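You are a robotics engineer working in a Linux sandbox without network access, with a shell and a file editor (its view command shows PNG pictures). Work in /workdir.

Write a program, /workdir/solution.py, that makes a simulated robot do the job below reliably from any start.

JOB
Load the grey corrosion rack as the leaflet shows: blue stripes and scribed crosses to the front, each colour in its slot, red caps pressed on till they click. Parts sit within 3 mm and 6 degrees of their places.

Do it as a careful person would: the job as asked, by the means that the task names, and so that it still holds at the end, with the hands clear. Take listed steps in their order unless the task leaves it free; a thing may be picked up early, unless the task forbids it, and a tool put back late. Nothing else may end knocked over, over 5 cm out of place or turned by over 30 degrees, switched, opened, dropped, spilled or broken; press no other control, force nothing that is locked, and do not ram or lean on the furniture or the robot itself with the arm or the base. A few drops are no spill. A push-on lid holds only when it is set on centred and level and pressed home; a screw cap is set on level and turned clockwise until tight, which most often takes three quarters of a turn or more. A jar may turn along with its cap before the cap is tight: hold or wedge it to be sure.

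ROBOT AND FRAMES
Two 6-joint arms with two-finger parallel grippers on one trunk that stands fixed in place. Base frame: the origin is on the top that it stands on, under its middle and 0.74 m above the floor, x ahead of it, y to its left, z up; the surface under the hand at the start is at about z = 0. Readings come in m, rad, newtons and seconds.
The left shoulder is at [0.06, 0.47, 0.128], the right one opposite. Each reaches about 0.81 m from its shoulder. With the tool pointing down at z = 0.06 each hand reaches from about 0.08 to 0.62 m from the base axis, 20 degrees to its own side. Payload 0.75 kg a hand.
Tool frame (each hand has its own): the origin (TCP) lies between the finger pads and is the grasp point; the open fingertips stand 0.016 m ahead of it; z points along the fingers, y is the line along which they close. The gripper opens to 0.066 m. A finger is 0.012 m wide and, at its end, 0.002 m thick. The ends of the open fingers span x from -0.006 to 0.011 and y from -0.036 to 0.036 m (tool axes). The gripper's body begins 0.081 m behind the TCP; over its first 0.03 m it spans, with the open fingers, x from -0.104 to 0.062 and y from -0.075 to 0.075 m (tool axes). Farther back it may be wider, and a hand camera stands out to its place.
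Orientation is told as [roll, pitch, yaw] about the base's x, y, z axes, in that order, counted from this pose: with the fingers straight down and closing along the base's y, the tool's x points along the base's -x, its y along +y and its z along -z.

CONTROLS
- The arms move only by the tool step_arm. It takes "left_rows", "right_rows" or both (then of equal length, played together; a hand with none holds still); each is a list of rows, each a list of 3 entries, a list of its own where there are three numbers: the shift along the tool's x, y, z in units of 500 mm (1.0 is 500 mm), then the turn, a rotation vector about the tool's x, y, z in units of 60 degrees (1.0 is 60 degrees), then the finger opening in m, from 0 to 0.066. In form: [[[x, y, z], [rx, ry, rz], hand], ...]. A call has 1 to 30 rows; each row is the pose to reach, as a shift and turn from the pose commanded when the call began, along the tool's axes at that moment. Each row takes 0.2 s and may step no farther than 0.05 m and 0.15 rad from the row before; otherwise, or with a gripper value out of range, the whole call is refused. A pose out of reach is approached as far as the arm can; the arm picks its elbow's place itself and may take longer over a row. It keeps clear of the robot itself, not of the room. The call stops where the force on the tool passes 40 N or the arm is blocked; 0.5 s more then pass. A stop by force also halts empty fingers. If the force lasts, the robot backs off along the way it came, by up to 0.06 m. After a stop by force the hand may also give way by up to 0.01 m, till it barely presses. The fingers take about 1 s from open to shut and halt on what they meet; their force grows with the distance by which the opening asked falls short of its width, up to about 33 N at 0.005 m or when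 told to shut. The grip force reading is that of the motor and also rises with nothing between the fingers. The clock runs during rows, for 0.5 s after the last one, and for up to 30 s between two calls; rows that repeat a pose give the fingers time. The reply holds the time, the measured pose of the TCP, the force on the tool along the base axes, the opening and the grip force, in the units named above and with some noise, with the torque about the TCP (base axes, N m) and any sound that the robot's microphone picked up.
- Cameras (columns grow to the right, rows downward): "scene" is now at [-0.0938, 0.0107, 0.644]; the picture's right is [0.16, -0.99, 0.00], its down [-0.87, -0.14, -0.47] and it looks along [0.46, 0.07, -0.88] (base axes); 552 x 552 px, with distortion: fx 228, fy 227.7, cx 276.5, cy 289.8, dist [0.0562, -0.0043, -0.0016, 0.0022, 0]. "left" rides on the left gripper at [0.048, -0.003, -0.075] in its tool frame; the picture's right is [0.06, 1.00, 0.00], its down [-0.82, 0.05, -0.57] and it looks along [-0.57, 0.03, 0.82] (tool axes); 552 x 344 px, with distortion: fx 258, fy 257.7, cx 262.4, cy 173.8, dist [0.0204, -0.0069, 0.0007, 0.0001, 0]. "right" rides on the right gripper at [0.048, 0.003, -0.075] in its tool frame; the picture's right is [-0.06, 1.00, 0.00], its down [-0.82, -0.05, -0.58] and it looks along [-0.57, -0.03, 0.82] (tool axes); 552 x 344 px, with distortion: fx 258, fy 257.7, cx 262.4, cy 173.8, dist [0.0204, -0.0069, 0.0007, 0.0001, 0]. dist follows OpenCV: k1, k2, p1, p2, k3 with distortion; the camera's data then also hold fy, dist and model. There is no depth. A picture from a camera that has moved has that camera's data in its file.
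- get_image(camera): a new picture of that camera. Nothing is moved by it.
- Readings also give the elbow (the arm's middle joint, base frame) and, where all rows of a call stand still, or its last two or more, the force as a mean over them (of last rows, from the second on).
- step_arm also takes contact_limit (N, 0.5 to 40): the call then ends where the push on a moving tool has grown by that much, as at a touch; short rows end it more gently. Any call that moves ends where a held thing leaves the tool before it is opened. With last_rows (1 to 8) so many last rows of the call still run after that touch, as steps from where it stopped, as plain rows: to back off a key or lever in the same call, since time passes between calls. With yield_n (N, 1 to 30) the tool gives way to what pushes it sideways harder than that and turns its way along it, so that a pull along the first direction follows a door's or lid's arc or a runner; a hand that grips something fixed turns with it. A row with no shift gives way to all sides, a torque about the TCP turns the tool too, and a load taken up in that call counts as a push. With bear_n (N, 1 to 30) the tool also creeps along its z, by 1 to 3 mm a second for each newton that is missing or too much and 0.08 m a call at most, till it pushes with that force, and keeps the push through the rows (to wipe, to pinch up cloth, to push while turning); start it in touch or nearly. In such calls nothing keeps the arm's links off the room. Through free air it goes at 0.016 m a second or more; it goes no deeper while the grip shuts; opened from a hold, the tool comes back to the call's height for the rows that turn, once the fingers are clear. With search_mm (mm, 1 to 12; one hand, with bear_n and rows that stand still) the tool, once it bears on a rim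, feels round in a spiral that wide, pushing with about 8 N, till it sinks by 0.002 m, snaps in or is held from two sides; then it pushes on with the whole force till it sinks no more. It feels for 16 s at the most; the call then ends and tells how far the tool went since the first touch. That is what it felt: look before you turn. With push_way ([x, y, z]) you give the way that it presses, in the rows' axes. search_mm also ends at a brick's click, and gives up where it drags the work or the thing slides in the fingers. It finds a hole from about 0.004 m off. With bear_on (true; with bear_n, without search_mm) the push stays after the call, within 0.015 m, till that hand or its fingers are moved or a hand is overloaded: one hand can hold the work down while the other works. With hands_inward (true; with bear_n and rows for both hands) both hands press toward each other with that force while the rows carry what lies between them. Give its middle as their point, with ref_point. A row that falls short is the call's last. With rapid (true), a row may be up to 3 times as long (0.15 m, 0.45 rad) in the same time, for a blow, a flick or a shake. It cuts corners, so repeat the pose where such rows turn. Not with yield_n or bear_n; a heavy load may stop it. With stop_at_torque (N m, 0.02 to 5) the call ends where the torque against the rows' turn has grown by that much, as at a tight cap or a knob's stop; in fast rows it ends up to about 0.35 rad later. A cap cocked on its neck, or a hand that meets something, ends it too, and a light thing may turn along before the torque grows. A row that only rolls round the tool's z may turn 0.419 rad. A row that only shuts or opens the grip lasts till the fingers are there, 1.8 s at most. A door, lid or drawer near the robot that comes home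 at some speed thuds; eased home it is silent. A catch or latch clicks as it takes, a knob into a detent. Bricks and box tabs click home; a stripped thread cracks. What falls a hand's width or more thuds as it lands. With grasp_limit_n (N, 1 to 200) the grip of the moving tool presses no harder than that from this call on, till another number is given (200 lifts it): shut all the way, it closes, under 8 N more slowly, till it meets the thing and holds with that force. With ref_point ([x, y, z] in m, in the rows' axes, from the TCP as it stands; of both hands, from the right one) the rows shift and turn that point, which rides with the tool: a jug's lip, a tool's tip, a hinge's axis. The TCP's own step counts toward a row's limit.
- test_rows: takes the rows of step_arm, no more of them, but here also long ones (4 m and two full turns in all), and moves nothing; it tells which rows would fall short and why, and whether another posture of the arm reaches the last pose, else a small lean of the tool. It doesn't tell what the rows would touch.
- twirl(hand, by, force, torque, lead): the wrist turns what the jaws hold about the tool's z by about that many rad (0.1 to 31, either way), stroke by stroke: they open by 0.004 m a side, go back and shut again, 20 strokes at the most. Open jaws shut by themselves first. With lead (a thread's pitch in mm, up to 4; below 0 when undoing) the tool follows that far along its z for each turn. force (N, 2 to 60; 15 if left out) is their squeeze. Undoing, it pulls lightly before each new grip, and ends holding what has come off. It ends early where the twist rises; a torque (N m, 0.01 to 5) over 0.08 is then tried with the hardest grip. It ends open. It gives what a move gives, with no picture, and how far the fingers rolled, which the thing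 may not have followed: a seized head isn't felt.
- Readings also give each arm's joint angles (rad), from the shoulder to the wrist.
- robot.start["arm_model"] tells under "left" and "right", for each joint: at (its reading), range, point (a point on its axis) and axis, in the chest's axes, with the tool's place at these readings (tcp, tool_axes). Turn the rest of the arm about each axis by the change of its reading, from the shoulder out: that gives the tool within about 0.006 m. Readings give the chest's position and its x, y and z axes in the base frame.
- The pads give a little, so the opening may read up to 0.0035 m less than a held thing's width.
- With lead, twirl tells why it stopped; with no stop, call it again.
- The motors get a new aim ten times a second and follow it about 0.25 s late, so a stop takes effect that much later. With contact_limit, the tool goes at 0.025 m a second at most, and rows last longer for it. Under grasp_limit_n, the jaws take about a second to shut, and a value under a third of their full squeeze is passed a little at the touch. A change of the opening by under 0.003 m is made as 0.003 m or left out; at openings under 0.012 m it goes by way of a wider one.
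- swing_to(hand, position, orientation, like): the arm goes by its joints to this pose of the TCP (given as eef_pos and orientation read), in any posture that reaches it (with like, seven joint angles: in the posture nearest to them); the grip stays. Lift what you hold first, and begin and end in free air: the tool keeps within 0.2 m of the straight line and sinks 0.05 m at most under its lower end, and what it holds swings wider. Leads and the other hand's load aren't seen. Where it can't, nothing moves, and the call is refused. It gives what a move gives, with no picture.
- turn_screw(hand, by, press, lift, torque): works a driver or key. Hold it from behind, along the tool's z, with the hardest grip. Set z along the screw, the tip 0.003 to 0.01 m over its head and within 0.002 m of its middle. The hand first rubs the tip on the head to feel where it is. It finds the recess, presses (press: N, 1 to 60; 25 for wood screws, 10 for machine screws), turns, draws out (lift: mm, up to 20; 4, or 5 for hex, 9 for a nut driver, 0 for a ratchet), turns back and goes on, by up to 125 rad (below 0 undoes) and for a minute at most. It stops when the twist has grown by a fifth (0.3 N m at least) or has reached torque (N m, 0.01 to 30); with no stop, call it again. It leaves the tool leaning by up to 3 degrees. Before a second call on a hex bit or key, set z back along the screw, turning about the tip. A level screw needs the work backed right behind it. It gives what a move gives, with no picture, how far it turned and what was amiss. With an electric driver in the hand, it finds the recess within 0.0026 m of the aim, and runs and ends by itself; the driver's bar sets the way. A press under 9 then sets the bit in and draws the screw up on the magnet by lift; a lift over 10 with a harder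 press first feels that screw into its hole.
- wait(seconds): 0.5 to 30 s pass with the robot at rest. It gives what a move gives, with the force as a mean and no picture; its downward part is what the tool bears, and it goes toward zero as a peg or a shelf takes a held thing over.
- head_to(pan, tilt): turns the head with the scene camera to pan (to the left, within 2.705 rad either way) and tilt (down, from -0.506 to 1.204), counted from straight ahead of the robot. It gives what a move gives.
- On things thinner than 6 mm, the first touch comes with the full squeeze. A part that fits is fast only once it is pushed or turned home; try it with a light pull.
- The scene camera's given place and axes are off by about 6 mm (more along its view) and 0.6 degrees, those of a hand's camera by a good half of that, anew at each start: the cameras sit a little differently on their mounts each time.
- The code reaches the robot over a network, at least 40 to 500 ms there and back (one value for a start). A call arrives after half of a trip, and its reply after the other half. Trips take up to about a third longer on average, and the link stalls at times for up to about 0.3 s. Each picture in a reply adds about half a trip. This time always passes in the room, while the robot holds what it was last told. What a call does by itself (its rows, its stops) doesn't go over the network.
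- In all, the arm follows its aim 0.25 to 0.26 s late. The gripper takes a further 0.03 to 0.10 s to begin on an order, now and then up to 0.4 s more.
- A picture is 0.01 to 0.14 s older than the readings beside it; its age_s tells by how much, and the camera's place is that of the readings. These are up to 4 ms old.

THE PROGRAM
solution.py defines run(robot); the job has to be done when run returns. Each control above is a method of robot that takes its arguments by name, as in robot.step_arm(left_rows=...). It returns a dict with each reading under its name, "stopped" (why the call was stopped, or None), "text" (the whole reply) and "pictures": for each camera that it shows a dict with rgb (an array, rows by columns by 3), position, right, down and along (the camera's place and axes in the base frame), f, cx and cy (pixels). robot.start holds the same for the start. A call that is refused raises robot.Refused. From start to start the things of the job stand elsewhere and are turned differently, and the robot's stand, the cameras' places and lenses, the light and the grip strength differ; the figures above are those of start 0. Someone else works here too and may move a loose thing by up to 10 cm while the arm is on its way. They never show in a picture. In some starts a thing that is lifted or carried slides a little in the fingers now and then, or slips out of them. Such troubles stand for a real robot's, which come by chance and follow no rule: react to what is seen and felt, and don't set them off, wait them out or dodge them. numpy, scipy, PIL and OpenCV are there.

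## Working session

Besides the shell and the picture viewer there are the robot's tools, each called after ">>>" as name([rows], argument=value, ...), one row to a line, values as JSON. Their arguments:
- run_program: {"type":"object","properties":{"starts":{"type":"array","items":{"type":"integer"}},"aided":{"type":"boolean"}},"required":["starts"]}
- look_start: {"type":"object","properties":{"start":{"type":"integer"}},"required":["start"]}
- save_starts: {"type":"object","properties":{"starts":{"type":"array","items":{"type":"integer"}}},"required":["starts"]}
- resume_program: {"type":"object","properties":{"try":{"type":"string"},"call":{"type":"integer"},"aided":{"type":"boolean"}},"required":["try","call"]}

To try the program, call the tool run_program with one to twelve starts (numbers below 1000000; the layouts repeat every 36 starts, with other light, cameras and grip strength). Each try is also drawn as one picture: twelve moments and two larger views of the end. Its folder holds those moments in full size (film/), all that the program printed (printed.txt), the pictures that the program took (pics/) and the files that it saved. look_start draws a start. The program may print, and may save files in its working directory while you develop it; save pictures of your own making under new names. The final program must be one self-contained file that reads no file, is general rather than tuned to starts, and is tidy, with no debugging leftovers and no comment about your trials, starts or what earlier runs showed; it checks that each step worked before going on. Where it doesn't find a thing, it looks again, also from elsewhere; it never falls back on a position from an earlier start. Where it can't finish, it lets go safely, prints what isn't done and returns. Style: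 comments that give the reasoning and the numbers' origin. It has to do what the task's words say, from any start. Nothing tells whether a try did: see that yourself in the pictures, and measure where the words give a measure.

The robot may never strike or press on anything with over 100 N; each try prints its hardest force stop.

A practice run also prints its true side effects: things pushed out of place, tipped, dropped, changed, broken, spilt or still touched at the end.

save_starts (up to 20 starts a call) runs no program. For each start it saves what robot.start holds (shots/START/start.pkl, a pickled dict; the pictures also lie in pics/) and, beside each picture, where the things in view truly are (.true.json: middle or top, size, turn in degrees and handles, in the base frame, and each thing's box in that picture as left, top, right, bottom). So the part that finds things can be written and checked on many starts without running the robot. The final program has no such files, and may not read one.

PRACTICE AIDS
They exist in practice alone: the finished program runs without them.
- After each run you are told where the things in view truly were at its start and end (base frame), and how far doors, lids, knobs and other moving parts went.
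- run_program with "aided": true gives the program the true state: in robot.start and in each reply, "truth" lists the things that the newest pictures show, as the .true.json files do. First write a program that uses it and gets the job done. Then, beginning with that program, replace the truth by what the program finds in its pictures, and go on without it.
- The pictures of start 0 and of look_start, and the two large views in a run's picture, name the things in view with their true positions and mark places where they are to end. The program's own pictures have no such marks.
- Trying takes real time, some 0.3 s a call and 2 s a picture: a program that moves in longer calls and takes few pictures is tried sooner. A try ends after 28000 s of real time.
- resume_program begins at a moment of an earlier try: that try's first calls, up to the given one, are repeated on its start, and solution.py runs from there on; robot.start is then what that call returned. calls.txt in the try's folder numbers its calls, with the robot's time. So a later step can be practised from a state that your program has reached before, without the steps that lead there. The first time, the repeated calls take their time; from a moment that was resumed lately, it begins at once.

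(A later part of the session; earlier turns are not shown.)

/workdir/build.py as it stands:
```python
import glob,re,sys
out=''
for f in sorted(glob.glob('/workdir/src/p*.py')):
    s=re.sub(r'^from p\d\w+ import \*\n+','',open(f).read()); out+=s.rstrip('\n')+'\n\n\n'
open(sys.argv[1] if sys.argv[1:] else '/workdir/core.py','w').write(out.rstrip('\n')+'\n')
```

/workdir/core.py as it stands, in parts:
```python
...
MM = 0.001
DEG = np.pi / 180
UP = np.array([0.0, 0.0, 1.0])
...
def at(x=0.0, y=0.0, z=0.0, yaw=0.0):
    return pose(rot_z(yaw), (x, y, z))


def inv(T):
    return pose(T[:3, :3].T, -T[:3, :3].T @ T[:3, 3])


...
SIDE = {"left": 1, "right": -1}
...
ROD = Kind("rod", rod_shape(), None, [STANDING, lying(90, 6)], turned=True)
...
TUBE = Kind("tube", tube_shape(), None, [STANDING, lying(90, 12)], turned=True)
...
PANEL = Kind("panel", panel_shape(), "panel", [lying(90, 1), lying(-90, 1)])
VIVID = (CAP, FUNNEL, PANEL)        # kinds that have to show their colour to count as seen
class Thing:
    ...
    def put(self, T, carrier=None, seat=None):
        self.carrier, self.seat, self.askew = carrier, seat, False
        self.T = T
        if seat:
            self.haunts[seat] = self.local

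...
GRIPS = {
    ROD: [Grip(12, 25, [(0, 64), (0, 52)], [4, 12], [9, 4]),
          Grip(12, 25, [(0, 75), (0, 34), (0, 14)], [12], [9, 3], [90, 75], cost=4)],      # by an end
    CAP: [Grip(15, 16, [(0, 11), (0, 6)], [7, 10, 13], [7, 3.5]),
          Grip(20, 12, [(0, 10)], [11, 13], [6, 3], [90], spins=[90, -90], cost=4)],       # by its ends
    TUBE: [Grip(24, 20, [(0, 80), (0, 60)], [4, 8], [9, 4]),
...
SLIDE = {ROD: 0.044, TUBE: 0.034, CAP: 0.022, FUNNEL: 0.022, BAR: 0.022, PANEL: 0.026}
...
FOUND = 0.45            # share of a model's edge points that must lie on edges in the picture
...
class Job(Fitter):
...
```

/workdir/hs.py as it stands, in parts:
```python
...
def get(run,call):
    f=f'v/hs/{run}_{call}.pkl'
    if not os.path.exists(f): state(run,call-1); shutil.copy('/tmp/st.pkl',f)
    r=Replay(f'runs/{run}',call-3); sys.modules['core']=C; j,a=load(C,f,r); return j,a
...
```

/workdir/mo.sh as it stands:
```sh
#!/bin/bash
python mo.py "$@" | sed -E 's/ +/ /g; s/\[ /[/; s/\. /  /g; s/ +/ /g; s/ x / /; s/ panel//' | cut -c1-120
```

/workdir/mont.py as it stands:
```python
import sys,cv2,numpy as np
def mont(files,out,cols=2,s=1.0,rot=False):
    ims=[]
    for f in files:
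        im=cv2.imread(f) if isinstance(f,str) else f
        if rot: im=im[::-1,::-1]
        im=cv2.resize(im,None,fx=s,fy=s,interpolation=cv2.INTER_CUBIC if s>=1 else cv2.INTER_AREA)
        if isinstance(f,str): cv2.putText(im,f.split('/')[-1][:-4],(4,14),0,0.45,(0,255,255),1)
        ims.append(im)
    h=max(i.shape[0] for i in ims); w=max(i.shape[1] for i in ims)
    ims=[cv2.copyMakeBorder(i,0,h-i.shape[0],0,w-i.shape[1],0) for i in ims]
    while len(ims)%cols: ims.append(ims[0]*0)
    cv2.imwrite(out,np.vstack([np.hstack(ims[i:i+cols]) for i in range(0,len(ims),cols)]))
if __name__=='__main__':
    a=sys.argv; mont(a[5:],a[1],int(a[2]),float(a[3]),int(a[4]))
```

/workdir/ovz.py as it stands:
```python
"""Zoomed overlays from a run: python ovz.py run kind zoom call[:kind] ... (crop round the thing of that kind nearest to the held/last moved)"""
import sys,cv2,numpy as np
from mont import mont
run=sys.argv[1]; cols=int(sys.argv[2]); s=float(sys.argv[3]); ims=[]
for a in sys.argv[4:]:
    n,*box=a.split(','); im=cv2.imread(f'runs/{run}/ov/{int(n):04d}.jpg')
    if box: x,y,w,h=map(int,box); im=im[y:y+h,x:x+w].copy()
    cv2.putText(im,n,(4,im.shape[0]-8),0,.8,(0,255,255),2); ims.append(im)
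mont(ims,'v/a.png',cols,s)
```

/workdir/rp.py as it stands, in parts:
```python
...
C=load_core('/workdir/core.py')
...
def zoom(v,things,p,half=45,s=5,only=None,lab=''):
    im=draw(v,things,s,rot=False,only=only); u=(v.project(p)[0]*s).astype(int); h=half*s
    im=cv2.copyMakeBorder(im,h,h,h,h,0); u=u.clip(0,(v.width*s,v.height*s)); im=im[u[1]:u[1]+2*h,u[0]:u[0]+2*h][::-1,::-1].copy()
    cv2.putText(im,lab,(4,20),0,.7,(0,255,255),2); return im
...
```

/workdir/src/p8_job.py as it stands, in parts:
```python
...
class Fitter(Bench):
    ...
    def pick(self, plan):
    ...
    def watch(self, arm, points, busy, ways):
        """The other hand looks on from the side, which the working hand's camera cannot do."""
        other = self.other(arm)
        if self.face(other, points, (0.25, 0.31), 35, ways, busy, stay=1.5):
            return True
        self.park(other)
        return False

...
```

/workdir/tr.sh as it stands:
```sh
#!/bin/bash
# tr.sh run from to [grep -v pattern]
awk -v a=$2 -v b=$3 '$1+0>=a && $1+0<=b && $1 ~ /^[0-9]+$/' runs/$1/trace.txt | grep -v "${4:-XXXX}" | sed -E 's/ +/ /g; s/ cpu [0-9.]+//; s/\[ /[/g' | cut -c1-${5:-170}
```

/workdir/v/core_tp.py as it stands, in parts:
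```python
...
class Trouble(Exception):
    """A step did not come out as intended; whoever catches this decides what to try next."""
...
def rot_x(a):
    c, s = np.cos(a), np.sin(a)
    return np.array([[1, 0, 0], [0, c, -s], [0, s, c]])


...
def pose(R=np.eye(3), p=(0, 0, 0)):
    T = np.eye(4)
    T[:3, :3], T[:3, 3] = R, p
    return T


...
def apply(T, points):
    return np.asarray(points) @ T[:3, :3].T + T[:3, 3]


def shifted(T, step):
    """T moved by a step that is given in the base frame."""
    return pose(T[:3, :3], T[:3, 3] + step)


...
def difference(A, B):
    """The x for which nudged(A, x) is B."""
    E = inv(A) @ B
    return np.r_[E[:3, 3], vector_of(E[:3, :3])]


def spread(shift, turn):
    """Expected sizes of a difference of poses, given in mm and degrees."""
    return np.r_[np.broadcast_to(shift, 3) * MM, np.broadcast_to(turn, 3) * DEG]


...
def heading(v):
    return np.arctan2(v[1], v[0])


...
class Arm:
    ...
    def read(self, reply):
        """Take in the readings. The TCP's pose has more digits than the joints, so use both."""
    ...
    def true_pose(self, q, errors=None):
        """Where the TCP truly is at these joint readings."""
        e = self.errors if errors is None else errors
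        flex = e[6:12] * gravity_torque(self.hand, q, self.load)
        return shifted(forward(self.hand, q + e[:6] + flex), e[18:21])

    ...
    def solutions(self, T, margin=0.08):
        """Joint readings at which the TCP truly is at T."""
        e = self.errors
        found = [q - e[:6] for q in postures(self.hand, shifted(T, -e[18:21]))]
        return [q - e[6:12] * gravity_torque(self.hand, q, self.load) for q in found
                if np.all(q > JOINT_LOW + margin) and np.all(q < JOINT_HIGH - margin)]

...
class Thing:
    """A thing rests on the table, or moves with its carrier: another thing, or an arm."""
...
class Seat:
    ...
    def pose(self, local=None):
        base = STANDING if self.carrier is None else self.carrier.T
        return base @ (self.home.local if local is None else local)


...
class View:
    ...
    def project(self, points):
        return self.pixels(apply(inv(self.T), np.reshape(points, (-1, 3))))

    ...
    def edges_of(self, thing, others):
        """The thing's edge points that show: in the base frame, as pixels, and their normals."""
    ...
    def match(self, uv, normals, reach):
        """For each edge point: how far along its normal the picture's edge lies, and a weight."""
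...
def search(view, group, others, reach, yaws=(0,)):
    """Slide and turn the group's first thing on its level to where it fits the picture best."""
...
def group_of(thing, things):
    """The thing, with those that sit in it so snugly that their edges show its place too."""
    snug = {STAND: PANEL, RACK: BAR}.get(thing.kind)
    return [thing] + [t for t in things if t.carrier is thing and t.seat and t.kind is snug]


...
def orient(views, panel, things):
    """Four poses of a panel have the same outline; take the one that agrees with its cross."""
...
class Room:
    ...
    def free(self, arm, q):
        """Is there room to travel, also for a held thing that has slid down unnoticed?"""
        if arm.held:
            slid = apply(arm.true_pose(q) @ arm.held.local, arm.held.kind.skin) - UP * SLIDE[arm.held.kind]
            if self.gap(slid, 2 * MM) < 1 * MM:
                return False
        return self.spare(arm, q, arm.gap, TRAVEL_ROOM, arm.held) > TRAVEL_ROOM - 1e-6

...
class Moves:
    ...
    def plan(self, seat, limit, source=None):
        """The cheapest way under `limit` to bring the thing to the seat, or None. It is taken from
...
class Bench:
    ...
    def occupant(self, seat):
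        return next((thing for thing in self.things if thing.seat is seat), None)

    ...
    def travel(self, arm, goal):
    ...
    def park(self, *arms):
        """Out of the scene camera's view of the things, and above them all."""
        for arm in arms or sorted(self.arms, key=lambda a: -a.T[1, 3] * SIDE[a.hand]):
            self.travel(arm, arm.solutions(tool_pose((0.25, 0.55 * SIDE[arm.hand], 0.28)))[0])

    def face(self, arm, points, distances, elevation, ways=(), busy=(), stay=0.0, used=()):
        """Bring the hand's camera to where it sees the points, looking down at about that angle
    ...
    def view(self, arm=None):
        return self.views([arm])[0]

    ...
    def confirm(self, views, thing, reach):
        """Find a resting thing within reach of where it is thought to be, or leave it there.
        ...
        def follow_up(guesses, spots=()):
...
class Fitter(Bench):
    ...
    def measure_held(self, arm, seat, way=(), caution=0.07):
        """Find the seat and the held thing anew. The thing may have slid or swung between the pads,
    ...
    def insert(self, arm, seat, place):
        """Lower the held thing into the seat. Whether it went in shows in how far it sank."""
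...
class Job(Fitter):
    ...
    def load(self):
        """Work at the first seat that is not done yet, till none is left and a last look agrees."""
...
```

```bash
cd /workdir && python build.py && cat > hq.py <<'E'
"""hq.py run:call ... : replay measure_held, print the candidates, draw the chosen pose"""
from hs import *
ims=[]
for a in [a for a in sys.argv[1:] if ':' in a]:
    run,call=a.split(':'); j,(arm,seat)=get(run,int(call)); t=arm.held; V=[]; T0=t.T; f0=C.fit; st=C.Job.stereo
    def stereo(s,*x):
        out=st(s,*x); V[:]=out[0]; return out
    def fit(views,g,*x,**k):
        b=g[0].T; r=f0(views,g,*x,**k)
        if g[0] is t and '-v' in sys.argv:
            d=C.difference(T0,b); e=C.difference(T0,t.T); print('  ',(d[:3]*1e3).round(),np.degrees(d[3:]).round(),'->',(e[:3]*1e3).round(1),np.degrees(e[3:]).round(1),round(r[0],2),[len(v.edges_of(t,j.things)[0]) for v in views])
        return r
    C.Job.stereo=stereo; C.fit=fit; m=j.measure_held(arm,seat); C.Job.stereo=st; C.fit=f0
    e=C.difference(T0,t.T); print(a,t,m,(e[:3]*1e3).round(1),np.degrees(e[3:]).round(1))
    ims+=[zoom(V[0],j.things,t.middle,120,2,only=[t],lab=a),cv2.resize(zoom(V[1],j.things,t.middle,40,6,only=[t]),(480,480))]
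if '-q' not in sys.argv: mont(ims,'v/a.png',4,1)
E
python hq.py 026_start19:898 -v 2>&1 | tail -12
```

```text
   [ 0. -1. -1.] [-0. -0. -0.] -> [ 0.6 -1.  -1.5] [-0.1 -0.1 -0.1] 0.56 [132, 72]
   [ 0. -9. -8.] [-0. -0. -0.] -> [-0.2 -9.5 -9. ] [-0.1  0.3  0.4] 0.61 [132, 82]
   [ 1. 33.  0.] [18. -0. -0.] -> [ 0.6 32.  -1.5] [17.  -0.1 -0.5] 0.2 [132, 73]
   [ 1. 31.  5.] [20. -0. -0.] -> [ 0.9 30.2  5.5] [19.5 -0.2  0.1] 0.24 [132, 65]
   [  0. -11.  -8.] [-3. -0. -0.] -> [-0.3 -9.7 -9. ] [-0.4  0.4  0.4] 0.6 [133, 82]
   [  0.  -9. -10.] [-0. -0. -0.] -> [-0.2 -9.6 -9. ] [-0.2  0.3  0.4] 0.6 [133, 82]
   [  0.  -7. -17.] [ 3. -0. -0.] -> [ -0.2  -9.4 -18.5] [-0.   0.3  0.5] 0.51 [133, 92]
026_start19:898 yellow panel False [ 0.6 -1.  -1.5] [-0.1 -0.1 -0.1]
```

```bash
cd /workdir && grep measure_held runs/026_start19/trace.txt | awk '$1>925 {printf "%s:%s ", $1, $5}'; echo; python hq.py 026_start19:898 026_start19:931 026_start19:989 026_start19:1050 2>&1 | tail -4
```

```text
926:True 931:False 941:False 951:False 960:False 969:False 978:False 989:False 999:False 1009:False 1018:False 1029:False 1039:False 1050:False 1059:False 1069:False 1078:False 1087:False 1096:True 1101:False 1110:False 1119:False 1128:True 1147:False 1156:False 1165:False 1174:False 
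026_start19:898 yellow panel False [ 0.6 -1.  -1.5] [-0.1 -0.1 -0.1]
026_start19:931 yellow panel False [ 0.  -0.9 -0.5] [-0.8 -0.   0.1]
026_start19:989 yellow panel False [1.  0.1 1.2] [ 0.2 -0.1 -0.2]
026_start19:1050 yellow panel False [ 0.4 -1.3  1.1] [-1.4 -0.1 -0. ]
```

View /workdir/v/a.png

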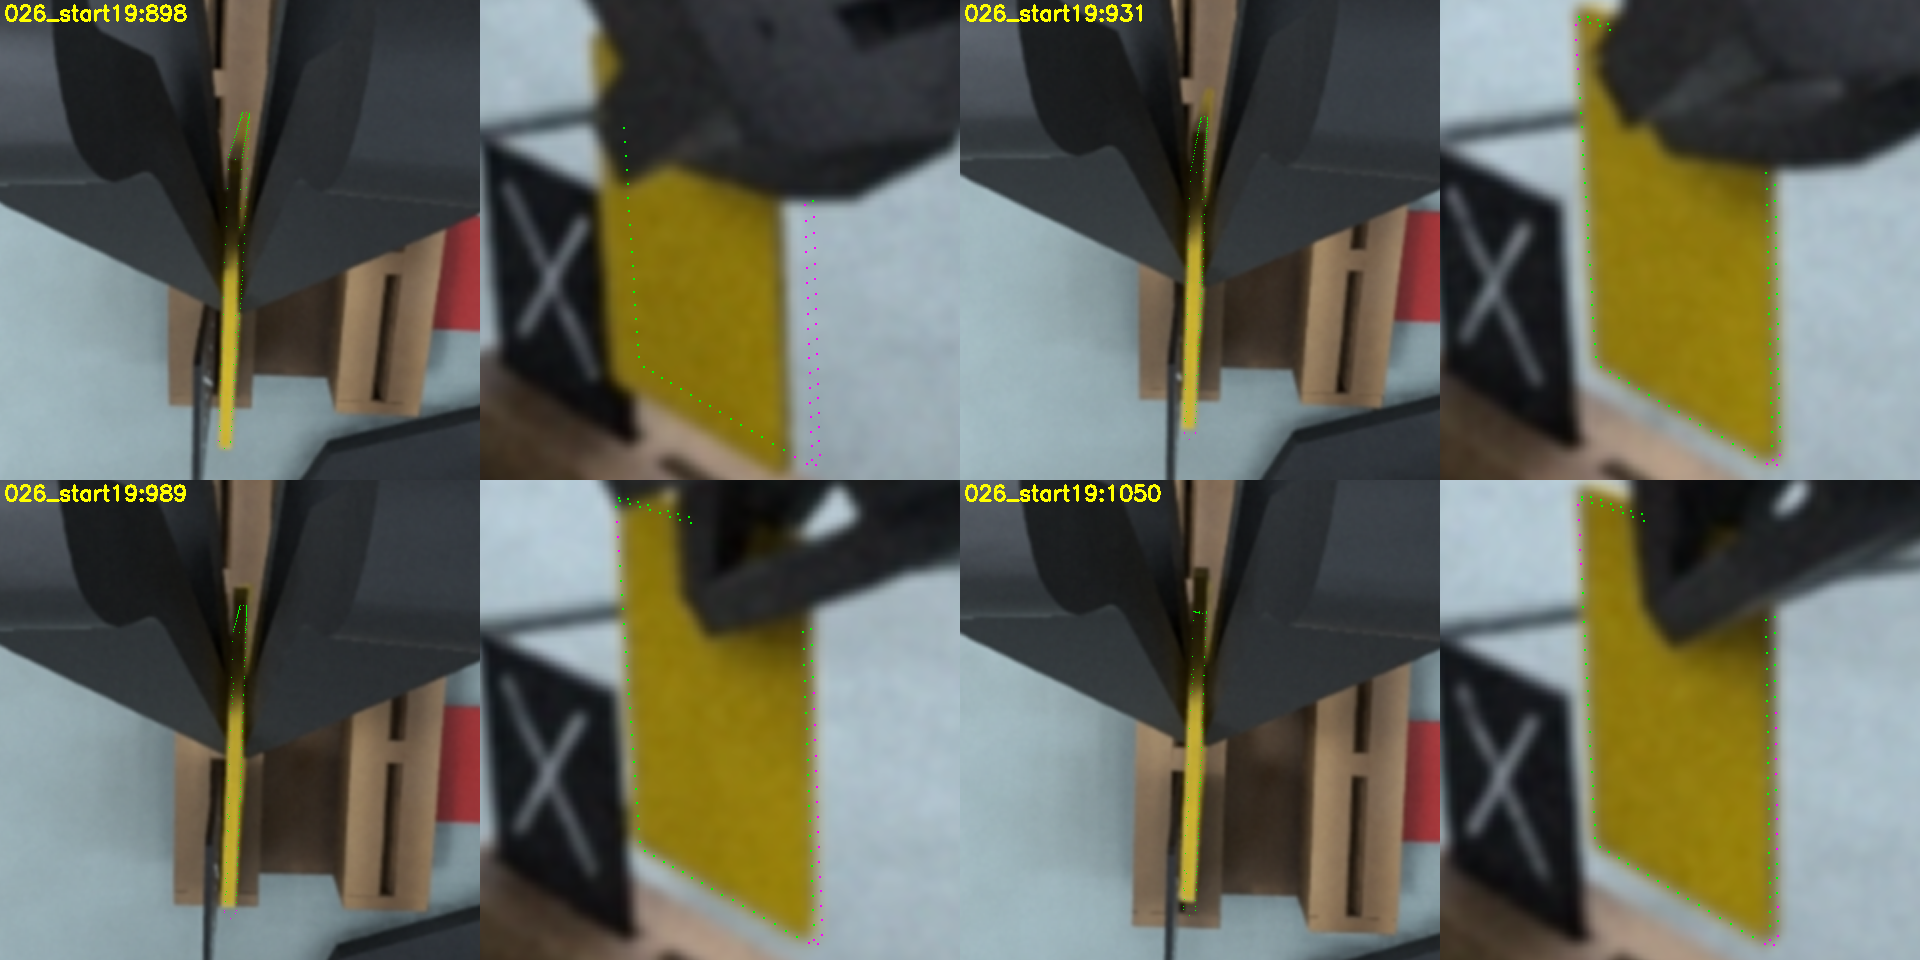

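```bash
cd /workdir && sed -n '/    def align/,/    def confirm/p' src/p7_bench.py; sed -n '/^class View/,/    def best_shift/p' src/p4_vision.py | sed -n '1,45p'; sed -n '/    def evidence/,/    def best_shift/p' src/p4_vision.py
```

```text
    def align(self, view, base, spread):
        """Correct the camera's place so that the base shows where it is known to be."""
        T = base.T
        fit([view], group_of(base, self.things), self.things, view.T, spread, (2, 1.5, 1.5))
        view.T = T @ inv(base.T) @ view.T
        base.T = T

    def confirm(self, views, thing, reach):
class View:
    def __init__(self, picture):
        self.height, self.width = picture["rgb"].shape[:2]
        self.focal = np.array([picture["f"], picture.get("fy", picture["f"])])
        self.centre = np.array([picture["cx"], picture["cy"]])
        self.distortion = np.array(picture.get("dist", np.zeros(5)), float)
        U, _, V = np.linalg.svd(np.c_[picture["right"], picture["down"], picture["along"]])
        self.T = pose(U @ V, picture["position"])
        self.rgb = cv2.GaussianBlur(picture["rgb"].astype(np.float32), (0, 0), 0.7)
        self.dx = cv2.Sobel(self.rgb, -1, 1, 0, scale=1 / 8)
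        self.dy = cv2.Sobel(self.rgb, -1, 0, 1, scale=1 / 8)
        self.free = np.ones((self.height, self.width), bool)
        self.colours, self.layers = {}, {}
        self.limbs = []             # parts of the other arm, which may hide things

    @property
    def eye(self):
        return self.T[:3, 3]

    def pixels(self, points):
        """Pixels of points given in the camera's frame."""
        x, y = np.clip(points[:, :2] / points[:, 2:].clip(1e-3), -2, 2).T
        k1, k2, p1, p2, k3 = self.distortion
        r = x * x + y * y
        gain = 1 + r * (k1 + r * (k2 + r * k3))
        return np.stack([x * gain + 2 * p1 * x * y + p2 * (r + 2 * x * x),
                         y * gain + 2 * p2 * x * y + p1 * (r + 2 * y * y)], 1) * self.focal + self.centre

    def project(self, points):
        return self.pixels(apply(inv(self.T), np.reshape(points, (-1, 3))))

    def rays(self, uv):
        K = np.array([[self.focal[0], 0, self.centre[0]], [0, self.focal[1], self.centre[1]], UP])
        xy = cv2.undistortPoints(np.array(uv, float).reshape(-1, 1, 2), K, self.distortion)[:, 0]
        return np.c_[xy, np.ones(len(xy))] @ self.T[:3, :3].T

    def on_level(self, uv, z):
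        """Where the pixels' rays meet the level z."""
        rays = self.rays(uv)
        return self.eye + rays * (z - self.eye[2]) / rays[:, 2:].clip(None, -1e-3)

    def lookup(self, image, uv):
        u, v = np.round(uv[..., 0]).astype(int), np.round(uv[..., 1]).astype(int)
        return image[v.clip(0, self.height - 1), u.clip(0, self.width - 1)]

    def evidence(self, colour, blur):
        """Four images for correlation: edge direction (doubled angle) and the colour's slope."""
        if (colour, blur) not in self.layers:
            power = (self.dx ** 2 + self.dy ** 2).mean(-1) + 1e-6
            weight = 1 / ((np.sqrt(power) + 3) * np.sqrt(power))
            layers = [(self.dx ** 2 - self.dy ** 2).mean(-1) * weight,
                      (2 * self.dx * self.dy).mean(-1) * weight]
            for order in ((1, 0), (0, 1)):
                layers.append(cv2.Sobel(self.colours[colour], cv2.CV_32F, *order, scale=3 / 8)
                              if colour else 0 * weight)
            image = np.dstack(layers).astype(np.float32) * self.free[..., None]
            self.layers[colour, blur] = cv2.GaussianBlur(image, (0, 0), blur) * np.float32(blur ** 0.5)
        return self.layers[colour, blur]

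    def best_shift(self, group, others, reach):
```

```bash
cd /workdir && sed -n '/    def match/,/^def /p' src/p4_vision.py | head -34; cat > /tmp/n.py <<'E'
import sys; sys.path.insert(0,'/workdir')
import os; os.chdir('/workdir')
import numpy as np, cv2, glob
for run in sorted(glob.glob('runs/02[456]*')):
    out=[]
    for cam in ('left','right'):
        fs=sorted(glob.glob(f'{run}/pics/*_{cam}.png'))[5::25][:6]
        g=[]
        for f in fs:
            im=cv2.GaussianBlur(cv2.imread(f).astype(np.float32),(0,0),.7); dx=cv2.Sobel(im,-1,1,0,scale=1/8)
            m=np.sqrt((dx**2).mean(-1)); g.append(np.percentile(m,[30,50]))
        out.append(np.round(np.median(g,0),2) if g else None)
    print(run[5:],*out)
E
python /tmp/n.py
```

```text
    def match(self, uv, normals, reach):
        """For each edge point: how far along its normal the picture's edge lies, and a weight."""
        offsets = np.arange(-reach - 1, reach + 1.01, 0.5)
        spots = uv[:, None] + offsets[:, None] * normals[:, None]
        slope = 0
        for k in (-1, 0, 1):
            grid = (spots + k * normals[:, None, ::-1] * (1, -1)).astype(np.float32)
            for image, n in ((self.dx, normals[:, None, :1]), (self.dy, normals[:, None, 1:])):
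                slope = slope + cv2.remap(image, grid, None, cv2.INTER_LINEAR) * n / 3
        slope = np.sqrt((slope ** 2).mean(-1)) * self.sees(spots, 1)
        before, mid, after = slope[:, :-2], slope[:, 1:-1], slope[:, 2:]
        peak = (mid >= before) & (mid > after) & (before > 0) & (after > 0)
        best = (peak * mid / (mid + 6) * np.exp(-(offsets[1:-1] / reach) ** 2)).argmax(1)
        peak, a, b, c = (x[np.arange(len(best)), best] for x in (peak, before, mid, after))
        miss = offsets[best + 1] + 0.25 * (a - c) / np.minimum(a - 2 * b + c, -1e-6)
        # The grain gives slopes of up to about 1.5 grey levels a pixel.
        return miss * peak, peak * (b > 1.5) * b * b / (b * b + 9)

    def evidence(self, colour, blur):
        """Four images for correlation: edge direction (doubled angle) and the colour's slope."""
        if (colour, blur) not in self.layers:
            power = (self.dx ** 2 + self.dy ** 2).mean(-1) + 1e-6
            weight = 1 / ((np.sqrt(power) + 3) * np.sqrt(power))
            layers = [(self.dx ** 2 - self.dy ** 2).mean(-1) * weight,
                      (2 * self.dx * self.dy).mean(-1) * weight]
            for order in ((1, 0), (0, 1)):
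                layers.append(cv2.Sobel(self.colours[colour], cv2.CV_32F, *order, scale=3 / 8)
                              if colour else 0 * weight)
            image = np.dstack(layers).astype(np.float32) * self.free[..., None]
            self.layers[colour, blur] = cv2.GaussianBlur(image, (0, 0), blur) * np.float32(blur ** 0.5)
        return self.layers[colour, blur]

    def best_shift(self, group, others, reach):
        """The shift in the picture that lays the group's edges best on it, and a score."""
024_start11 [0.35 0.59] [0.48 0.77]
024_start12 [0.27 0.52] [0.43 0.72]
024_start13 [0.53 0.87] [0.31 0.5 ]
024_start35 [0.31 0.55] [0.32 0.55]
024_start5 [0.4  0.66] [0.5  0.79]
024_start7 [0.3  0.53] [0.27 0.49]
024_start8 [0.3  0.53] [0.3  0.54]
024_start9 [0.37 0.63] [0.41 0.7 ]
025_start14 [0.27 0.47] [0.5  0.85]
025_start15 [0.25 0.45] [0.39 0.66]
025_start16 [0.3  0.57] [0.31 0.51]
025_start17 [0.38 0.6 ] [0.49 0.8 ]
025_start18 [0.34 0.57] [0.33 0.57]
025_start19 [0.3 0.5] [0.61 0.98]
025_start20 [0.22 0.39] [0.22 0.38]
025_start21 [0.26 0.43] [0.29 0.48]
026_start19 [0.27 0.43] [0.6  0.96]
```

```bash
cd /workdir && cat > /tmp/n.py <<'E'
import sys; sys.path.insert(0,'/workdir')
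import os; os.chdir('/workdir')
import numpy as np, cv2, glob, json, core as C
from PIL import Image
rng=np.random.default_rng(0)
for run,cam in (('025_start20','left'),('024_start7','left'),('024_start9','right'),('024_start5','right'),('024_start13','left'),('025_start19','right'),('025_start19','scene'),('024_start7','scene')):
    fs=sorted(glob.glob(f'runs/{run}/pics/*_{cam}.png'))[1::(25 if cam!='scene' else 1)][:6]; R=[]
    for f in fs:
        p=json.load(open(f[:-4]+'.json')); p['rgb']=np.array(Image.open(f))[...,:3]; v=C.View(p)
        uv=rng.uniform(10,(v.width-10,v.height-10),(4000,2)); a=rng.uniform(0,6.3,4000); n=np.c_[np.cos(a),np.sin(a)]
        m,w=v.match(uv,n,1.5); b=np.sqrt(9*w/(1-w)); ok=np.abs(m)<1
        g=np.percentile(np.sqrt((v.dx**2).mean(-1)),30)
        k=max(1,g/.33); k2=max(1,g/.4)
        R.append([g,(ok&(b>1.73)).mean(),(ok&(b>1.73*k2)).mean(),(ok&(b>1.73*k)).mean(),(ok&(b>4)).mean()])
    print(run,cam,np.median(R,0).round(2))
E
python /tmp/n.py
```

```text
025_start20 left [0.21 0.1  0.1  0.1  0.07]
024_start7 left [0.31 0.12 0.12 0.12 0.08]
024_start9 right [0.4  0.11 0.11 0.1  0.07]
024_start5 right [0.53 0.14 0.11 0.1  0.08]
024_start13 left [0.5  0.11 0.09 0.08 0.07]
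025_start19 right [0.62 0.15 0.1  0.09 0.07]
025_start19 scene [0.38 0.14 0.14 0.13 0.09]
024_start7 scene [0.35 0.14 0.14 0.13 0.09]
```

```bash
cd /workdir && cat > /tmp/n.py <<'E'
import sys; sys.path.insert(0,'/workdir')
import os; os.chdir('/workdir')
from hs import *
j,(arm,seat)=get('026_start19',898); t=arm.held; V,_=j.stereo(arm,seat); v=V[1]
uv=v.project(C.apply(t.T,[(0,-.008,.025)]))[0].astype(int); s=np.s_[uv[1]-8:uv[1]+8,uv[0]-6:uv[0]+6]
print(v.rgb[s].mean((0,1)),v.rgb[s].std((0,1)),np.sqrt((v.dx[s]**2).mean((0,1))))
p,u,n=v.edges_of(t,j.things); m,w=v.match(u,n,1.5); print(np.c_[u,m,np.sqrt(9*w/(1-w))].round(1)[::4].tolist())
E
python /tmp/n.py
```

```text
[136.6 115.2  11.6] [2.2 2.3 1.6] [1.  0.9 0.9]
[[277.3, 108.5, 1.6, 0.0], [271.1, 104.8, 1.8, 0.0], [264.5, 100.9, 1.8, 1.8], [257.5, 96.7, -0.0, 0.0], [250.2, 92.3, -1.9, 10.0], [248.1, 98.4, -1.0, 1.8], [248.3, 108.1, -0.0, 0.0], [248.5, 118.0, 0.6, 0.0], [248.8, 128.2, 0.6, 0.0], [278.2, 110.1, -0.0, 0.0], [278.7, 118.7, -0.6, 2.0], [279.3, 127.6, -1.8, 0.0], [279.8, 136.7, -0.8, 2.6], [280.4, 146.0, -0.4, 0.0], [249.3, 97.7, -0.0, 0.0], [249.6, 107.4, -0.0, 0.0], [249.8, 117.3, -0.9, 0.0], [250.1, 127.5, -0.8, 0.0]]
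```

```bash
cd /workdir && python - <<'E'
import glob,re,collections,numpy as np
S=collections.defaultdict(list); low=[]
for f in sorted(glob.glob('runs/02[456]*/trace.txt')):
    L=open(f).read().split('\n')
    for i,l in enumerate(L):
        m=re.search(r'^ *(\d+) +\d+ +fit (rack|stand|tray) 2v',l)
        if m and re.search(f'fit {m[2]} 1v',L[i+1]) and re.search(f'fit {m[2]} 1v',L[i+2]):
            a,b=[float(re.search(r'1v (\S+)',L[i+k])[1]) for k in (1,2)]; S[m[2]].append((a,b))
            if min(a,b)<.4 and any('measure_held' in x and x.split()[0]==m[1] for x in L[i:i+60]): low.append((f.split('/')[1],m[1],m[2],a,b))
for k,v in S.items(): print(k,len(v),np.percentile(v,[1,5,25,50],axis=0).round(2).T.tolist())
print(len(low)); 
seen=collections.Counter()
for r in low:
    seen[r[0],r[2]]+=1
    if seen[r[0],r[2]]<3: print(*r,end='; ')
E
```

```text
rack 1040 [[0.0, 0.0, 0.61, 0.73], [0.54, 0.69, 0.79, 0.84]]
tray 3 [[0.6, 0.6, 0.62, 0.65], [0.78, 0.78, 0.78, 0.79]]
stand 44 [[0.16, 0.19, 0.22, 0.3], [0.49, 0.54, 0.69, 0.76]]
122
024_start11 147 rack 0.0 0.86; 024_start11 155 rack 0.0 0.87; 024_start12 223 rack 0.38 0.86; 024_start12 278 rack 0.0 0.76; 024_start13 280 rack 0.0 0.84; 024_start13 287 rack 0.1 0.84; 024_start35 182 rack 0.0 0.85; 024_start35 191 rack 0.0 0.88; 024_start5 166 rack 0.33 0.83; 024_start5 182 rack 0.0 0.84; 024_start7 188 rack 0.0 0.83; 024_start7 194 rack 0.0 0.82; 024_start8 137 rack 0.35 0.8; 024_start8 234 rack 0.0 0.68; 024_start9 229 rack 0.14 0.81; 024_start9 567 rack 0.24 0.85; 025_start14 399 rack 0.0 0.84; 025_start14 485 rack 0.0 0.76; 025_start15 241 rack 0.0 0.79; 025_start15 310 rack 0.0 0.84; 025_start16 245 rack 0.0 0.77; 025_start16 253 rack 0.0 0.71; 025_start17 277 rack 0.0 0.85; 025_start17 358 rack 0.0 0.81; 025_start18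 150 rack 0.0 0.78; 025_start18 334 rack 0.0 0.86; 025_start19 216 rack 0.0 0.88; 025_start19 225 rack 0.32 0.9; 025_start20 233 rack 0.0 0.83; 025_start20 240 rack 0.25 0.85; 025_start21 347 rack 0.0 0.88; 025_start21 353 rack 0.38 0.81; 026_start19 124 rack 0.0 0.79; 026_start19 133 rack 0.0 0.77; 026_start19 788 stand 0.23 0.75; 026_start19 898 stand 0.31 0.64; 
```

```bash
cd /workdir && python pa.py <<'E'
@@ 7
        """Correct the camera's place so that the base shows where it is known to be."""
...
        view.T = T @ inv(base.T) @ view.T
====
        """Correct the camera's place so that the base shows where it is known to be. Far from the
        rack the two arms can disagree by 10 mm, which is too much for the fit alone."""
        T, group = base.T, group_of(base, self.things)
        settle = lambda: fit([view], group, self.things, view.T, spread, (2, 1.5, 1.5))[0]
        share, near = settle(), base.T
        if share < FOUND + 0.1 and len(view.edges_of(base, self.things)[0]) > 60:
            search(view, group, self.things, 15 * MM)
            if settle() < max(share + 0.15, FOUND):
                base.T = near
E
cat > al.py <<'E'
"""al.py : replay ties with a low own-view share"""
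from hs import *
import re,collections
low=[]; seen=collections.Counter()
for f in sorted(glob.glob('runs/02[456]*/trace.txt')):
    L=open(f).read().split('\n')
    for i,l in enumerate(L):
        m=re.search(r'^ *(\d+) +\d+ +fit (rack|stand|tray) 2v',l)
        if m and re.search(f'fit {m[2]} 1v',L[i+1]) and re.search(f'fit {m[2]} 1v',L[i+2]):
            a,b=[float(re.search(r'1v (\S+)',L[i+k])[1]) for k in (1,2)]
            if 0<min(a,b)<.5 and any('measure_held' in x and x.split()[0]==m[1] for x in L[i:i+60]):
                r=f.split('/')[1]; seen[r,m[2]]+=1
                if seen[r,m[2]] in ((1,2,4) if m[2]=='stand' else (1,)): low.append((r,int(m[1]),m[2]))
f0=C.fit
for run,call,kind in low:
    try: j,(arm,seat)=get(run,call)
    except Exception as e: print(run,call,'ERR',repr(e)[:60]); continue
    S=[]
    def fit(v,g,*a,**k):
        r=f0(v,g,*a,**k); S.append(f'{len(v)}v {r[0]:.2f}/{len(v[0].edges_of(g[0],j.things)[0])}'); return r
    C.fit=fit; V,c=j.stereo(arm,seat); C.fit=f0; p=arm.T[:3,3]
    print(run,call,kind,*S,((C.apply(c,p)-p)*1e3).round(1),flush=True)
E
timeout 550 python al.py 2>&1 | tail -40
```

```text
024_start11 249 rack 2v 0.84/12 1v 0.35/12 1v 0.85/552 [ 0.1 -0.1 -0. ]
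024_start12 223 rack 2v 0.86/3 1v 0.38/3 1v 0.86/550 [-0.1 -0.  -0. ]
024_start13 287 rack 2v 0.81/5 1v 0.10/5 1v 0.84/182 [0.1 0.  0. ]
024_start35 122 rack 2v 0.68/141 1v 0.40/141 1v 0.72/140 1v 0.80/398 [-0.5 -1.3  0.3]
024_start5 166 rack 2v 0.82/10 1v 0.33/10 1v 0.83/517 [ 0.1 -0.  -0. ]
024_start7 122 rack 2v 0.71/112 1v 0.47/112 1v 0.47/109 1v 0.79/395 [0.3 0.2 0. ]
024_start8 137 rack 2v 0.78/22 1v 0.35/21 1v 0.80/487 [0.1 0.1 0.3]
024_start9 229 rack 2v 0.81/3 1v 0.14/2 1v 0.81/556 [-0.1  0.  -0.1]
025_start14 820 rack 2v 0.45/25 2v 0.61/37 1v 0.31/37 1v 0.64/298 [-0.1  0.  -0.1]
025_start15 489 rack 2v 0.79/60 1v 0.49/58 1v 0.86/278 [ 0.1  0.2 -0.3]
025_start16 383 rack 2v 0.73/174 1v 0.48/175 1v 0.67/163 1v 0.86/355 [-1.8  0.3 -0. ]
025_start17 366 rack 2v 0.81/1 1v 0.17/1 1v 0.81/146 [ 0. -0. -0.]
025_start17 935 stand 2v 0.66/0 1v 0.47/0 1v 0.68/465 [-0.  -0.1 -0.2]
025_start17 944 stand 2v 0.62/94 1v 0.46/94 1v 0.76/83 1v 0.70/460 [2.4 0.8 0.6]
025_start18 344 rack 2v 0.84/36 1v 0.49/38 1v 0.90/229 [-0.3  0.1 -0.1]
025_start19 225 rack 2v 0.76/78 1v 0.32/78 1v 0.16/151 1v 0.90/261 [ 0.2  0.1 -0. ]
025_start19 514 stand 2v 0.67/0 1v 0.40/0 1v 0.73/216 [ 0.1  0.  -0. ]
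025_start20 240 rack 2v 0.85/3 1v 0.25/3 1v 0.85/462 [-0.   0.1  0.1]
025_start21 353 rack 2v 0.82/3 1v 0.38/3 1v 0.81/242 [0.1 0.2 0.2]
026_start19 140 rack 2v 0.73/16 1v 0.29/16 1v 0.75/144 [ 0.  -0.   0.1]
026_start19 198 stand 2v 0.36/0 2v 0.50/0 1v 0.62/0 1v 0.49/243 1v 0.49/246 [ 0.4 -0.  -0. ]
026_start19 205 stand 2v 0.51/0 1v 0.46/0 1v 0.52/216 1v 0.52/215 [-0.1 -0.1  0.1]
026_start19 898 stand 2v 0.57/113 1v 0.31/113 1v 0.67/90 1v 0.64/372 [-6.2 -3.2  0.1]
```

```bash
cd /workdir && python pa.py <<'E'
@@ 5
    if thing.kind in VIVID:
        share *= min(1, np.median(
====
    if thing.kind in (ROD, TUBE):
        # Edges that run on past its ends belong to something longer.
        beyond = [Thing(thing.kind, thing.T @ at(z=way * thing.shape.radius)) for way in (1.8, -1.8)]
        share -= max(0.25, *(fit(views, [t], others, t.T, spread(0.5, 0.5), [1.5])[0] for t in beyond)) - 0.25
    if thing.kind in VIVID:
        share *= min(1, np.median(
@@ 7
        if follow_up(guesses, [below]):
====
        homes = [apply(seat.pose(), thing.shape.middle) for seat in thing.haunts if not self.occupant(seat)]
        if follow_up(guesses, [below, *homes]):
@@ 7
- 0.15 * f[0])[:4]:
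====
- 0.15 * f[0])[:3 + len(spots)]:
@@ 7
        # A part that stands about upright over one of these seats is in it, though maybe not home.
====
        # A part that stands on end over one of these seats is in it, though maybe not home.
@@ 7
< 0.03 and T[2, 2] > 0.5:
====
< 0.03 and abs(T[2, 2]) > 0.5:
@@ 8
        if arm.grasp.grip is BY_EDGES:
            # A panel that lay on its cross may have been taken by the wrong end.
            orient(views, thing, self.things)
====
@@ 8
        ways = heading(arm.true_pose(plan.put.q)[:3, 1]) + np.array([0, np.pi])
...
        if place.depth:
            thing.haunts
====
        across = heading(arm.true_pose(plan.put.q)[:3, 1])
        ways = [heading(T[:3, 0])] if plan.grasp.grip is GRIPS[PANEL][0] else [across, across + np.pi]
        face_down = bool(plan.pick) and thing.kind is PANEL and thing.T[2, 0] > 0.7
        watching = not face_down and self.watch(arm, sights, busy + [plan.put.q], ways)
        if plan.pick:
            self.pick(plan)
        if face_down:
            self.show(arm)
@@ 6
BY_EDGES = GRIPS[PANEL][1]
====
@@ 8
    def in_seat(self, views, thing):
====
    def show(self, arm):
        """A panel that lay on its cross may have been taken by the wrong end, which its back does
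        not tell. So its front is held up to the other hand's camera."""
        thing, other, side = arm.held, self.other(arm), SIDE[arm.hand]
        self.park(other)
        room, centred = self.room(arm), at(*-thing.shape.middle) @ inv(thing.local)
        found = [q for yaw, spin in product((40, 70, 100), range(0, 360, 45)) for q in arm.solutions(
            at(0.36, 0.1 * side, 0.25, side * yaw * DEG) @ pose(rot_x(spin * DEG)) @ centred) if room.free(arm, q)]
        self.travel(arm, min(found, key=strain, default=arm.q))
        self.face(other, apply(thing.T, thing.shape.corners), (0.22, 0.28), 25, [heading(thing.T[:3, 0])])
        views, held = self.views([other]), thing.T
        self.confirm(views, thing, 15 * MM)
        seen = thing.T
        orient(views, thing, self.things)
        thing.T = held @ inv(seen) @ thing.T
        if not np.allclose(thing.T, held):
            raise Trouble(f"the {thing} was taken by the wrong end")

    def in_seat(self, views, thing):
@@ 8
else self.rack, 6 * MM)
====
else self.rack, 12 * MM)
@@ 9
            for q in arm.solutions(shifted(T, UP * 0.025)):
====
            for q in arm.solutions(shifted(T, UP * (SLIDE[thing.kind] + 5 * MM))):
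E
sed -n '/    def carry_out/,/        T = seat.pose(place.local)\n        hover/p' src/p8_job.py | sed -n 8,24p; python mo.py build 026_start19 2>&1 | tail -2; ./mo.sh rod | cut -c1-110; ./mo.sh tube | cut -c1-110
```

```text
        sights = apply(mouth, list(product((-0.01, 0.01), (-width, width), heights)))
        busy = [q for station in (plan.pick, plan.put) if station for q in ladder(arm, station.q)[::-3]]
        across = heading(arm.true_pose(plan.put.q)[:3, 1])
        ways = [heading(T[:3, 0])] if plan.grasp.grip is GRIPS[PANEL][0] else [across, across + np.pi]
        face_down = bool(plan.pick) and thing.kind is PANEL and thing.T[2, 0] > 0.7
        watching = not face_down and self.watch(arm, sights, busy + [plan.put.q], ways)
        if plan.pick:
            self.pick(plan)
        if face_down:
            self.show(arm)
        if place.depth:
            thing.haunts[seat] = place.local if seat in self.sources else seat.home.local
        T = seat.pose(place.local)
        hover = shifted(T, way_out(T, place.depth) * (place.depth + above)) @ inv(thing.local)
        self.travel(arm, arm.solve(hover, plan.put.q))
        if not watching:
            self.watch(arm, sights, [plan.put.q], ways)
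76
 2 5/14 rod 0.90->0.89 [263 -426 58.] [0.0, 0.0, 1.0] seat moved 1 9s
 8 5/15 rod 0.80->0.80 [268 -334 57.] [0.0, 0.0, 1.0] seat moved 1 10s
18 5/16 rod 0.76->0.76 [370 -329 16.] [0.94, 0.35, 0.02] moved 0 9s
27 5/17 rod 0.81->0.82 [276 -492 57.] [-0.0, 0.0, 1.0] seat moved 1 9s
34 5/18 rod 0.58->0.56 [169 -284 6.] [-0.95, 0.33, -0.0] moved 2 8s
44 5/19 rod 0.49->0.44 [263 -400 49.] [0.39, 0.92, 0.02] moved 83 9s
45 5/19 rod 0.69->0.48 [267 -366 58.] [-0.0, 0.0, 1.0] seat moved 56 9s
52 5/20 rod 0.82->0.53 [323 -479 66.] [0.43, 0.3, 0.85] seat askew moved 101 10s
60 5/21 rod 0.62->0.62 [391 -547 16.] [0.34, -0.94, 0.0] moved 45 8s
71 6/19 rod 0.84->0.52 [250 -93 22.] [0.02, 1.0, -0.07] moved 38 8s
72 6/19 rod 0.87->0.37 [272 -75 29.] [0.01, -1.0, 0.0] moved 0 8s
73 6/19 rod 0.69->0.25 [272 -71 29.] [0.01, -1.0, 0.0] moved 55 8s
74 6/19 rod 0.86->0.47 [243 -27 5.] [-0.01, 1.0, 0.01] moved 39 9s
75 6/19 rod 0.68->0.48 [251 -36 20.] [-0.01, 1.0, 0.01] moved 82 7s
 4 5/14 tube 0.57->0.73 [431 -232 30.] [-0.12, -0.97, -0.21] moved 86 10s
10 5/15 tube 0.89->0.86 [413 -193 60.] [0.0, 0.0, 1.0] seat moved 1 9s
20 5/16 tube 0.95->0.94 [435 -302 60.] [-0.0, 0.0, 1.0] seat moved 2 9s
29 5/17 tube 0.92->0.90 [410 -393 22.] [0.94, -0.33, 0.0] moved 1 8s
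36 5/18 tube 0.91->0.61 [441 -235 60.] [-0.0, 0.0, 1.0] moved 1 10s
46 5/19 tube 0.93->0.90 [425 -404 61.] [-0.0, -0.0, 1.0] seat moved 1 9s
54 5/20 tube 0.92->0.92 [470 -429 60.] [-0.0, 0.0, 1.0] seat moved 1 8s
62 5/21 tube 0.71->0.70 [441 -296 21.] [-0.05, 1.0, 0.02] moved 0 8s
63 5/21 tube 0.37->0.91 [439 -296 30.] [-0.08, 0.98, 0.16] moved 17 9s
64 5/21 tube 0.84->0.83 [441 -296 30.] [-0.07, 0.99, 0.15] moved 1 9s
```

```bash
cd /workdir && python pa.py <<'E'
@@ 5
    if thing.kind in (ROD, TUBE):
        # Edges
====
    if thing.kind in (ROD, TUBE) and abs(thing.T[2, 2]) < 0.5:
        # Edges
@@ 8
        self.confirm(views, thing, 15 * MM)
        seen = thing.T
        orient(views, thing, self.things)
        thing.T = held @ inv(seen) @ thing.T
====
        if self.confirm(views, thing, 15 * MM):
            seen = thing.T
            orient(views, thing, self.things)
            thing.T = held @ inv(seen) @ thing.T
@@ 6
            cost = grasp.cost + 4.0 * sum(a is arm and s is seat and np.allclose(local, grasp.local, atol=0.05)
                                          for a, local, s in self.thing.failures)
====
            cost = grasp.cost + sum(4.0 if s is seat else 1.5 for a, local, s in self.thing.failures
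                                    if a is arm and np.allclose(local, grasp.local, atol=0.05))
E
./tr.sh 026_start19 814 826 'fit\|wait\|get_image' 130; ./tr.sh 026_start19 850 859 'fit\|wait\|get_image' 130;  ./tr.sh 026_start19 184 195 'fit\|wait\|get_image' 130
```

```text
 815 2494 fingers 64 -> 64.0
 819 2504 look_again red panel -> True
 820 2506 line [0.6 1.1 -0.8] 2mrad gap 64.0 ~
 821 2508 line [-0.2 1. -0.4] 4mrad gap 64.0 
 822 2509 line [-0.2 0. -0. ] 2mrad gap 64.0 
 823 2510 line [-0.1 0.6 3.9] 1mrad gap 64.0 
 824 2512 fingers 0 -> 49.2
 825 2514 !! step_arm stopped in row 3 (left hand): the held thing left the tool; the commanded pose is now the measured one None
 825 2514 line [-0. 2.8 -10.1] 8mrad gap 0.7 ~
 825 2514 PRINT Trying again, as the left arm was stopped: stopped in row 3 (left hand): the held thing left the tool; the command
 825 2514 RECOVER
 852 2583 fingers 64 -> 65.5
 855 2587 look_again red panel -> True
 856 2589 line [0.2 0.2 -0.5] 8mrad gap 65.5 ~
 857 2590 line [-0.3 -0. 14. ] 7mrad gap 65.5 
 858 2593 line [-0.7 1.2 10.4] 17mrad gap 65.5 
 858 2593 PRINT Trying again, as the fingers met something on their way to the red panel.
 858 2593 RECOVER
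 184 1355 fingers 66 -> 65.9
 185 1356 fingers 58 -> 58.1
 188 1364 look_again red panel -> True
 189 1366 line [-0. 0.5 -0.2] 2mrad gap 58.1 ~
 190 1368 line [-0.6 1.6 -0.6] 3mrad gap 58.1 
 191 1369 line [-0.3 0.3 0.1] 4mrad gap 58.1 
 192 1372 line [0.1 -0.1 2.2] 2mrad gap 58.8 
 193 1373 fingers 0 -> 49.2
 194 1375 line [-0.1 -0. 0.1] 5mrad gap 49.2 ~
```

```bash
cd /workdir && python ovz.py 026_start19 2 0.6 819 855
```

```text
(no output)
```

View /workdir/v/a.png

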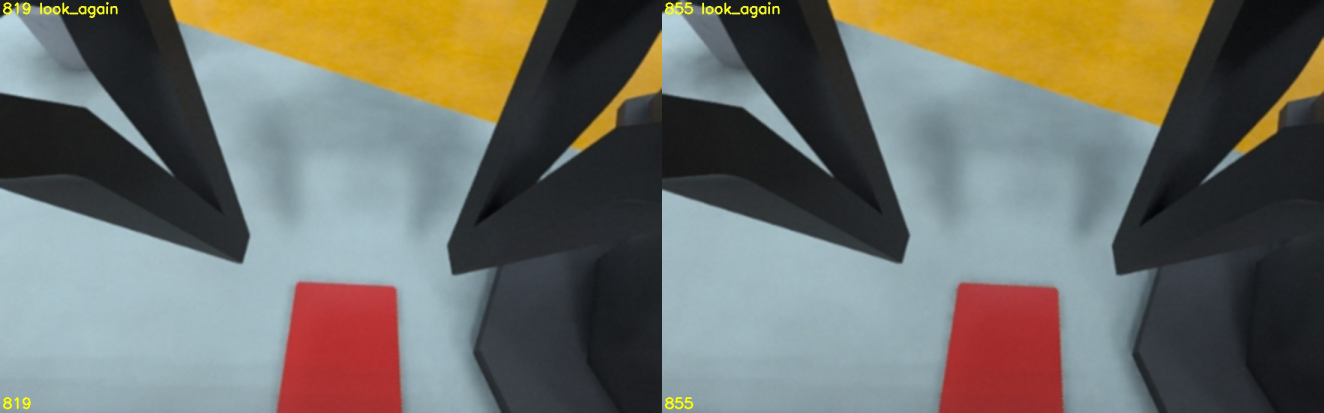

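```bash
cd /workdir && python - <<'E'
import pickle
L=pickle.load(open('runs/026_start19/log.pkl','rb'))
for i in (856,857):
    e=L[i] if isinstance(L,list) else None
    r=[x for x in e if isinstance(x,dict) and 'text' in x]
    print(i,e[0] if isinstance(e[0],str) else '',[ (k,v) for x in e if isinstance(x,dict) for k,v in x.items() if k in('text','stopped','note','short','left_ft_force')][:4].__repr__()[:600])
E
```

```text
Traceback (most recent call last):
  File "<stdin>", line 5, in <module>
TypeError: 'NoneType' object is not iterable
```

```bash
cd /workdir && python - <<'E'
import pickle
L=pickle.load(open('runs/026_start19/log.pkl','rb'))
print(type(L), list(L)[:5] if isinstance(L,dict) else len(L))
C=L['calls'] if isinstance(L,dict) and 'calls' in L else L
if isinstance(C,dict): C=[v for v in C.values() if isinstance(v,list)][0]
for i in (820,856,857):
    e=C[i]; d=[x for x in (e if not isinstance(e,dict) else [e,*e.values()]) if isinstance(x,dict) and 'clock' in x][0]
    print(i,{k:v for k,v in d.items() if k in ('clock','left_ft_force','stopped')},[k for k in d if not k.startswith(('left','right'))],str(d.get('text'))[:260])
E
```

```text
<class 'tuple'> 3Traceback (most recent call last):
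  File "<stdin>", line 7, in <module>
IndexError: tuple index out of range
```

```bash
cd /workdir && python - <<'E'
import pickle
L=pickle.load(open('runs/026_start19/log.pkl','rb'))
C=[x for x in L if isinstance(x,list) and len(x)>800][0]
for i in (820,856,857):
    e=C[i]; d=[x for x in (e if not isinstance(e,dict) else [e,*e.values()]) if isinstance(x,dict) and 'clock' in x][0]
    print(i,{k:v for k,v in d.items() if k in ('clock','left_ft_force','stopped')},[k for k in d if not k.startswith(('left','right'))],str(d.get('text'))[:260])
E
```

```text
Traceback (most recent call last):
  File "<stdin>", line 3, in <module>
IndexError: list index out of range
```

```bash
cd /workdir && grep -n "log" dev.py | head -8 | cut -c1-220; grep -n "85[78]" runs/026_start19/calls.txt | head -5 | cut -c1-200; grep -n "^ *135[01]" runs/026_start19/calls.txt | cut -c1-300
```

```text
1:"""Development harness: call log, trace, overlays, checkpoints, replay."""
14:def read_log(d):
15:    f=open(d+'/log.pkl','rb'); L=[]
21:        s.r=robot; s.start=robot.start; s.Refused=robot.Refused; s.f=open('log.pkl','wb'); s.n=0; s.clock=0; s.real={}
36:    def __init__(s,d,n=0): s.L=read_log(d); s.n=n; s.start=unpack(s.L[0][2]); s.clock=0; s.real={}
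448:448 858.4 s step_arm
857:857 1790.6 s get_image
858:858 1790.8 s get_image
900:900 1857.7 s step_arm
901:901 1858.8 s wait
1350:1350 2590.1 s step_arm
1351:1351 2593.0 s step_arm
```

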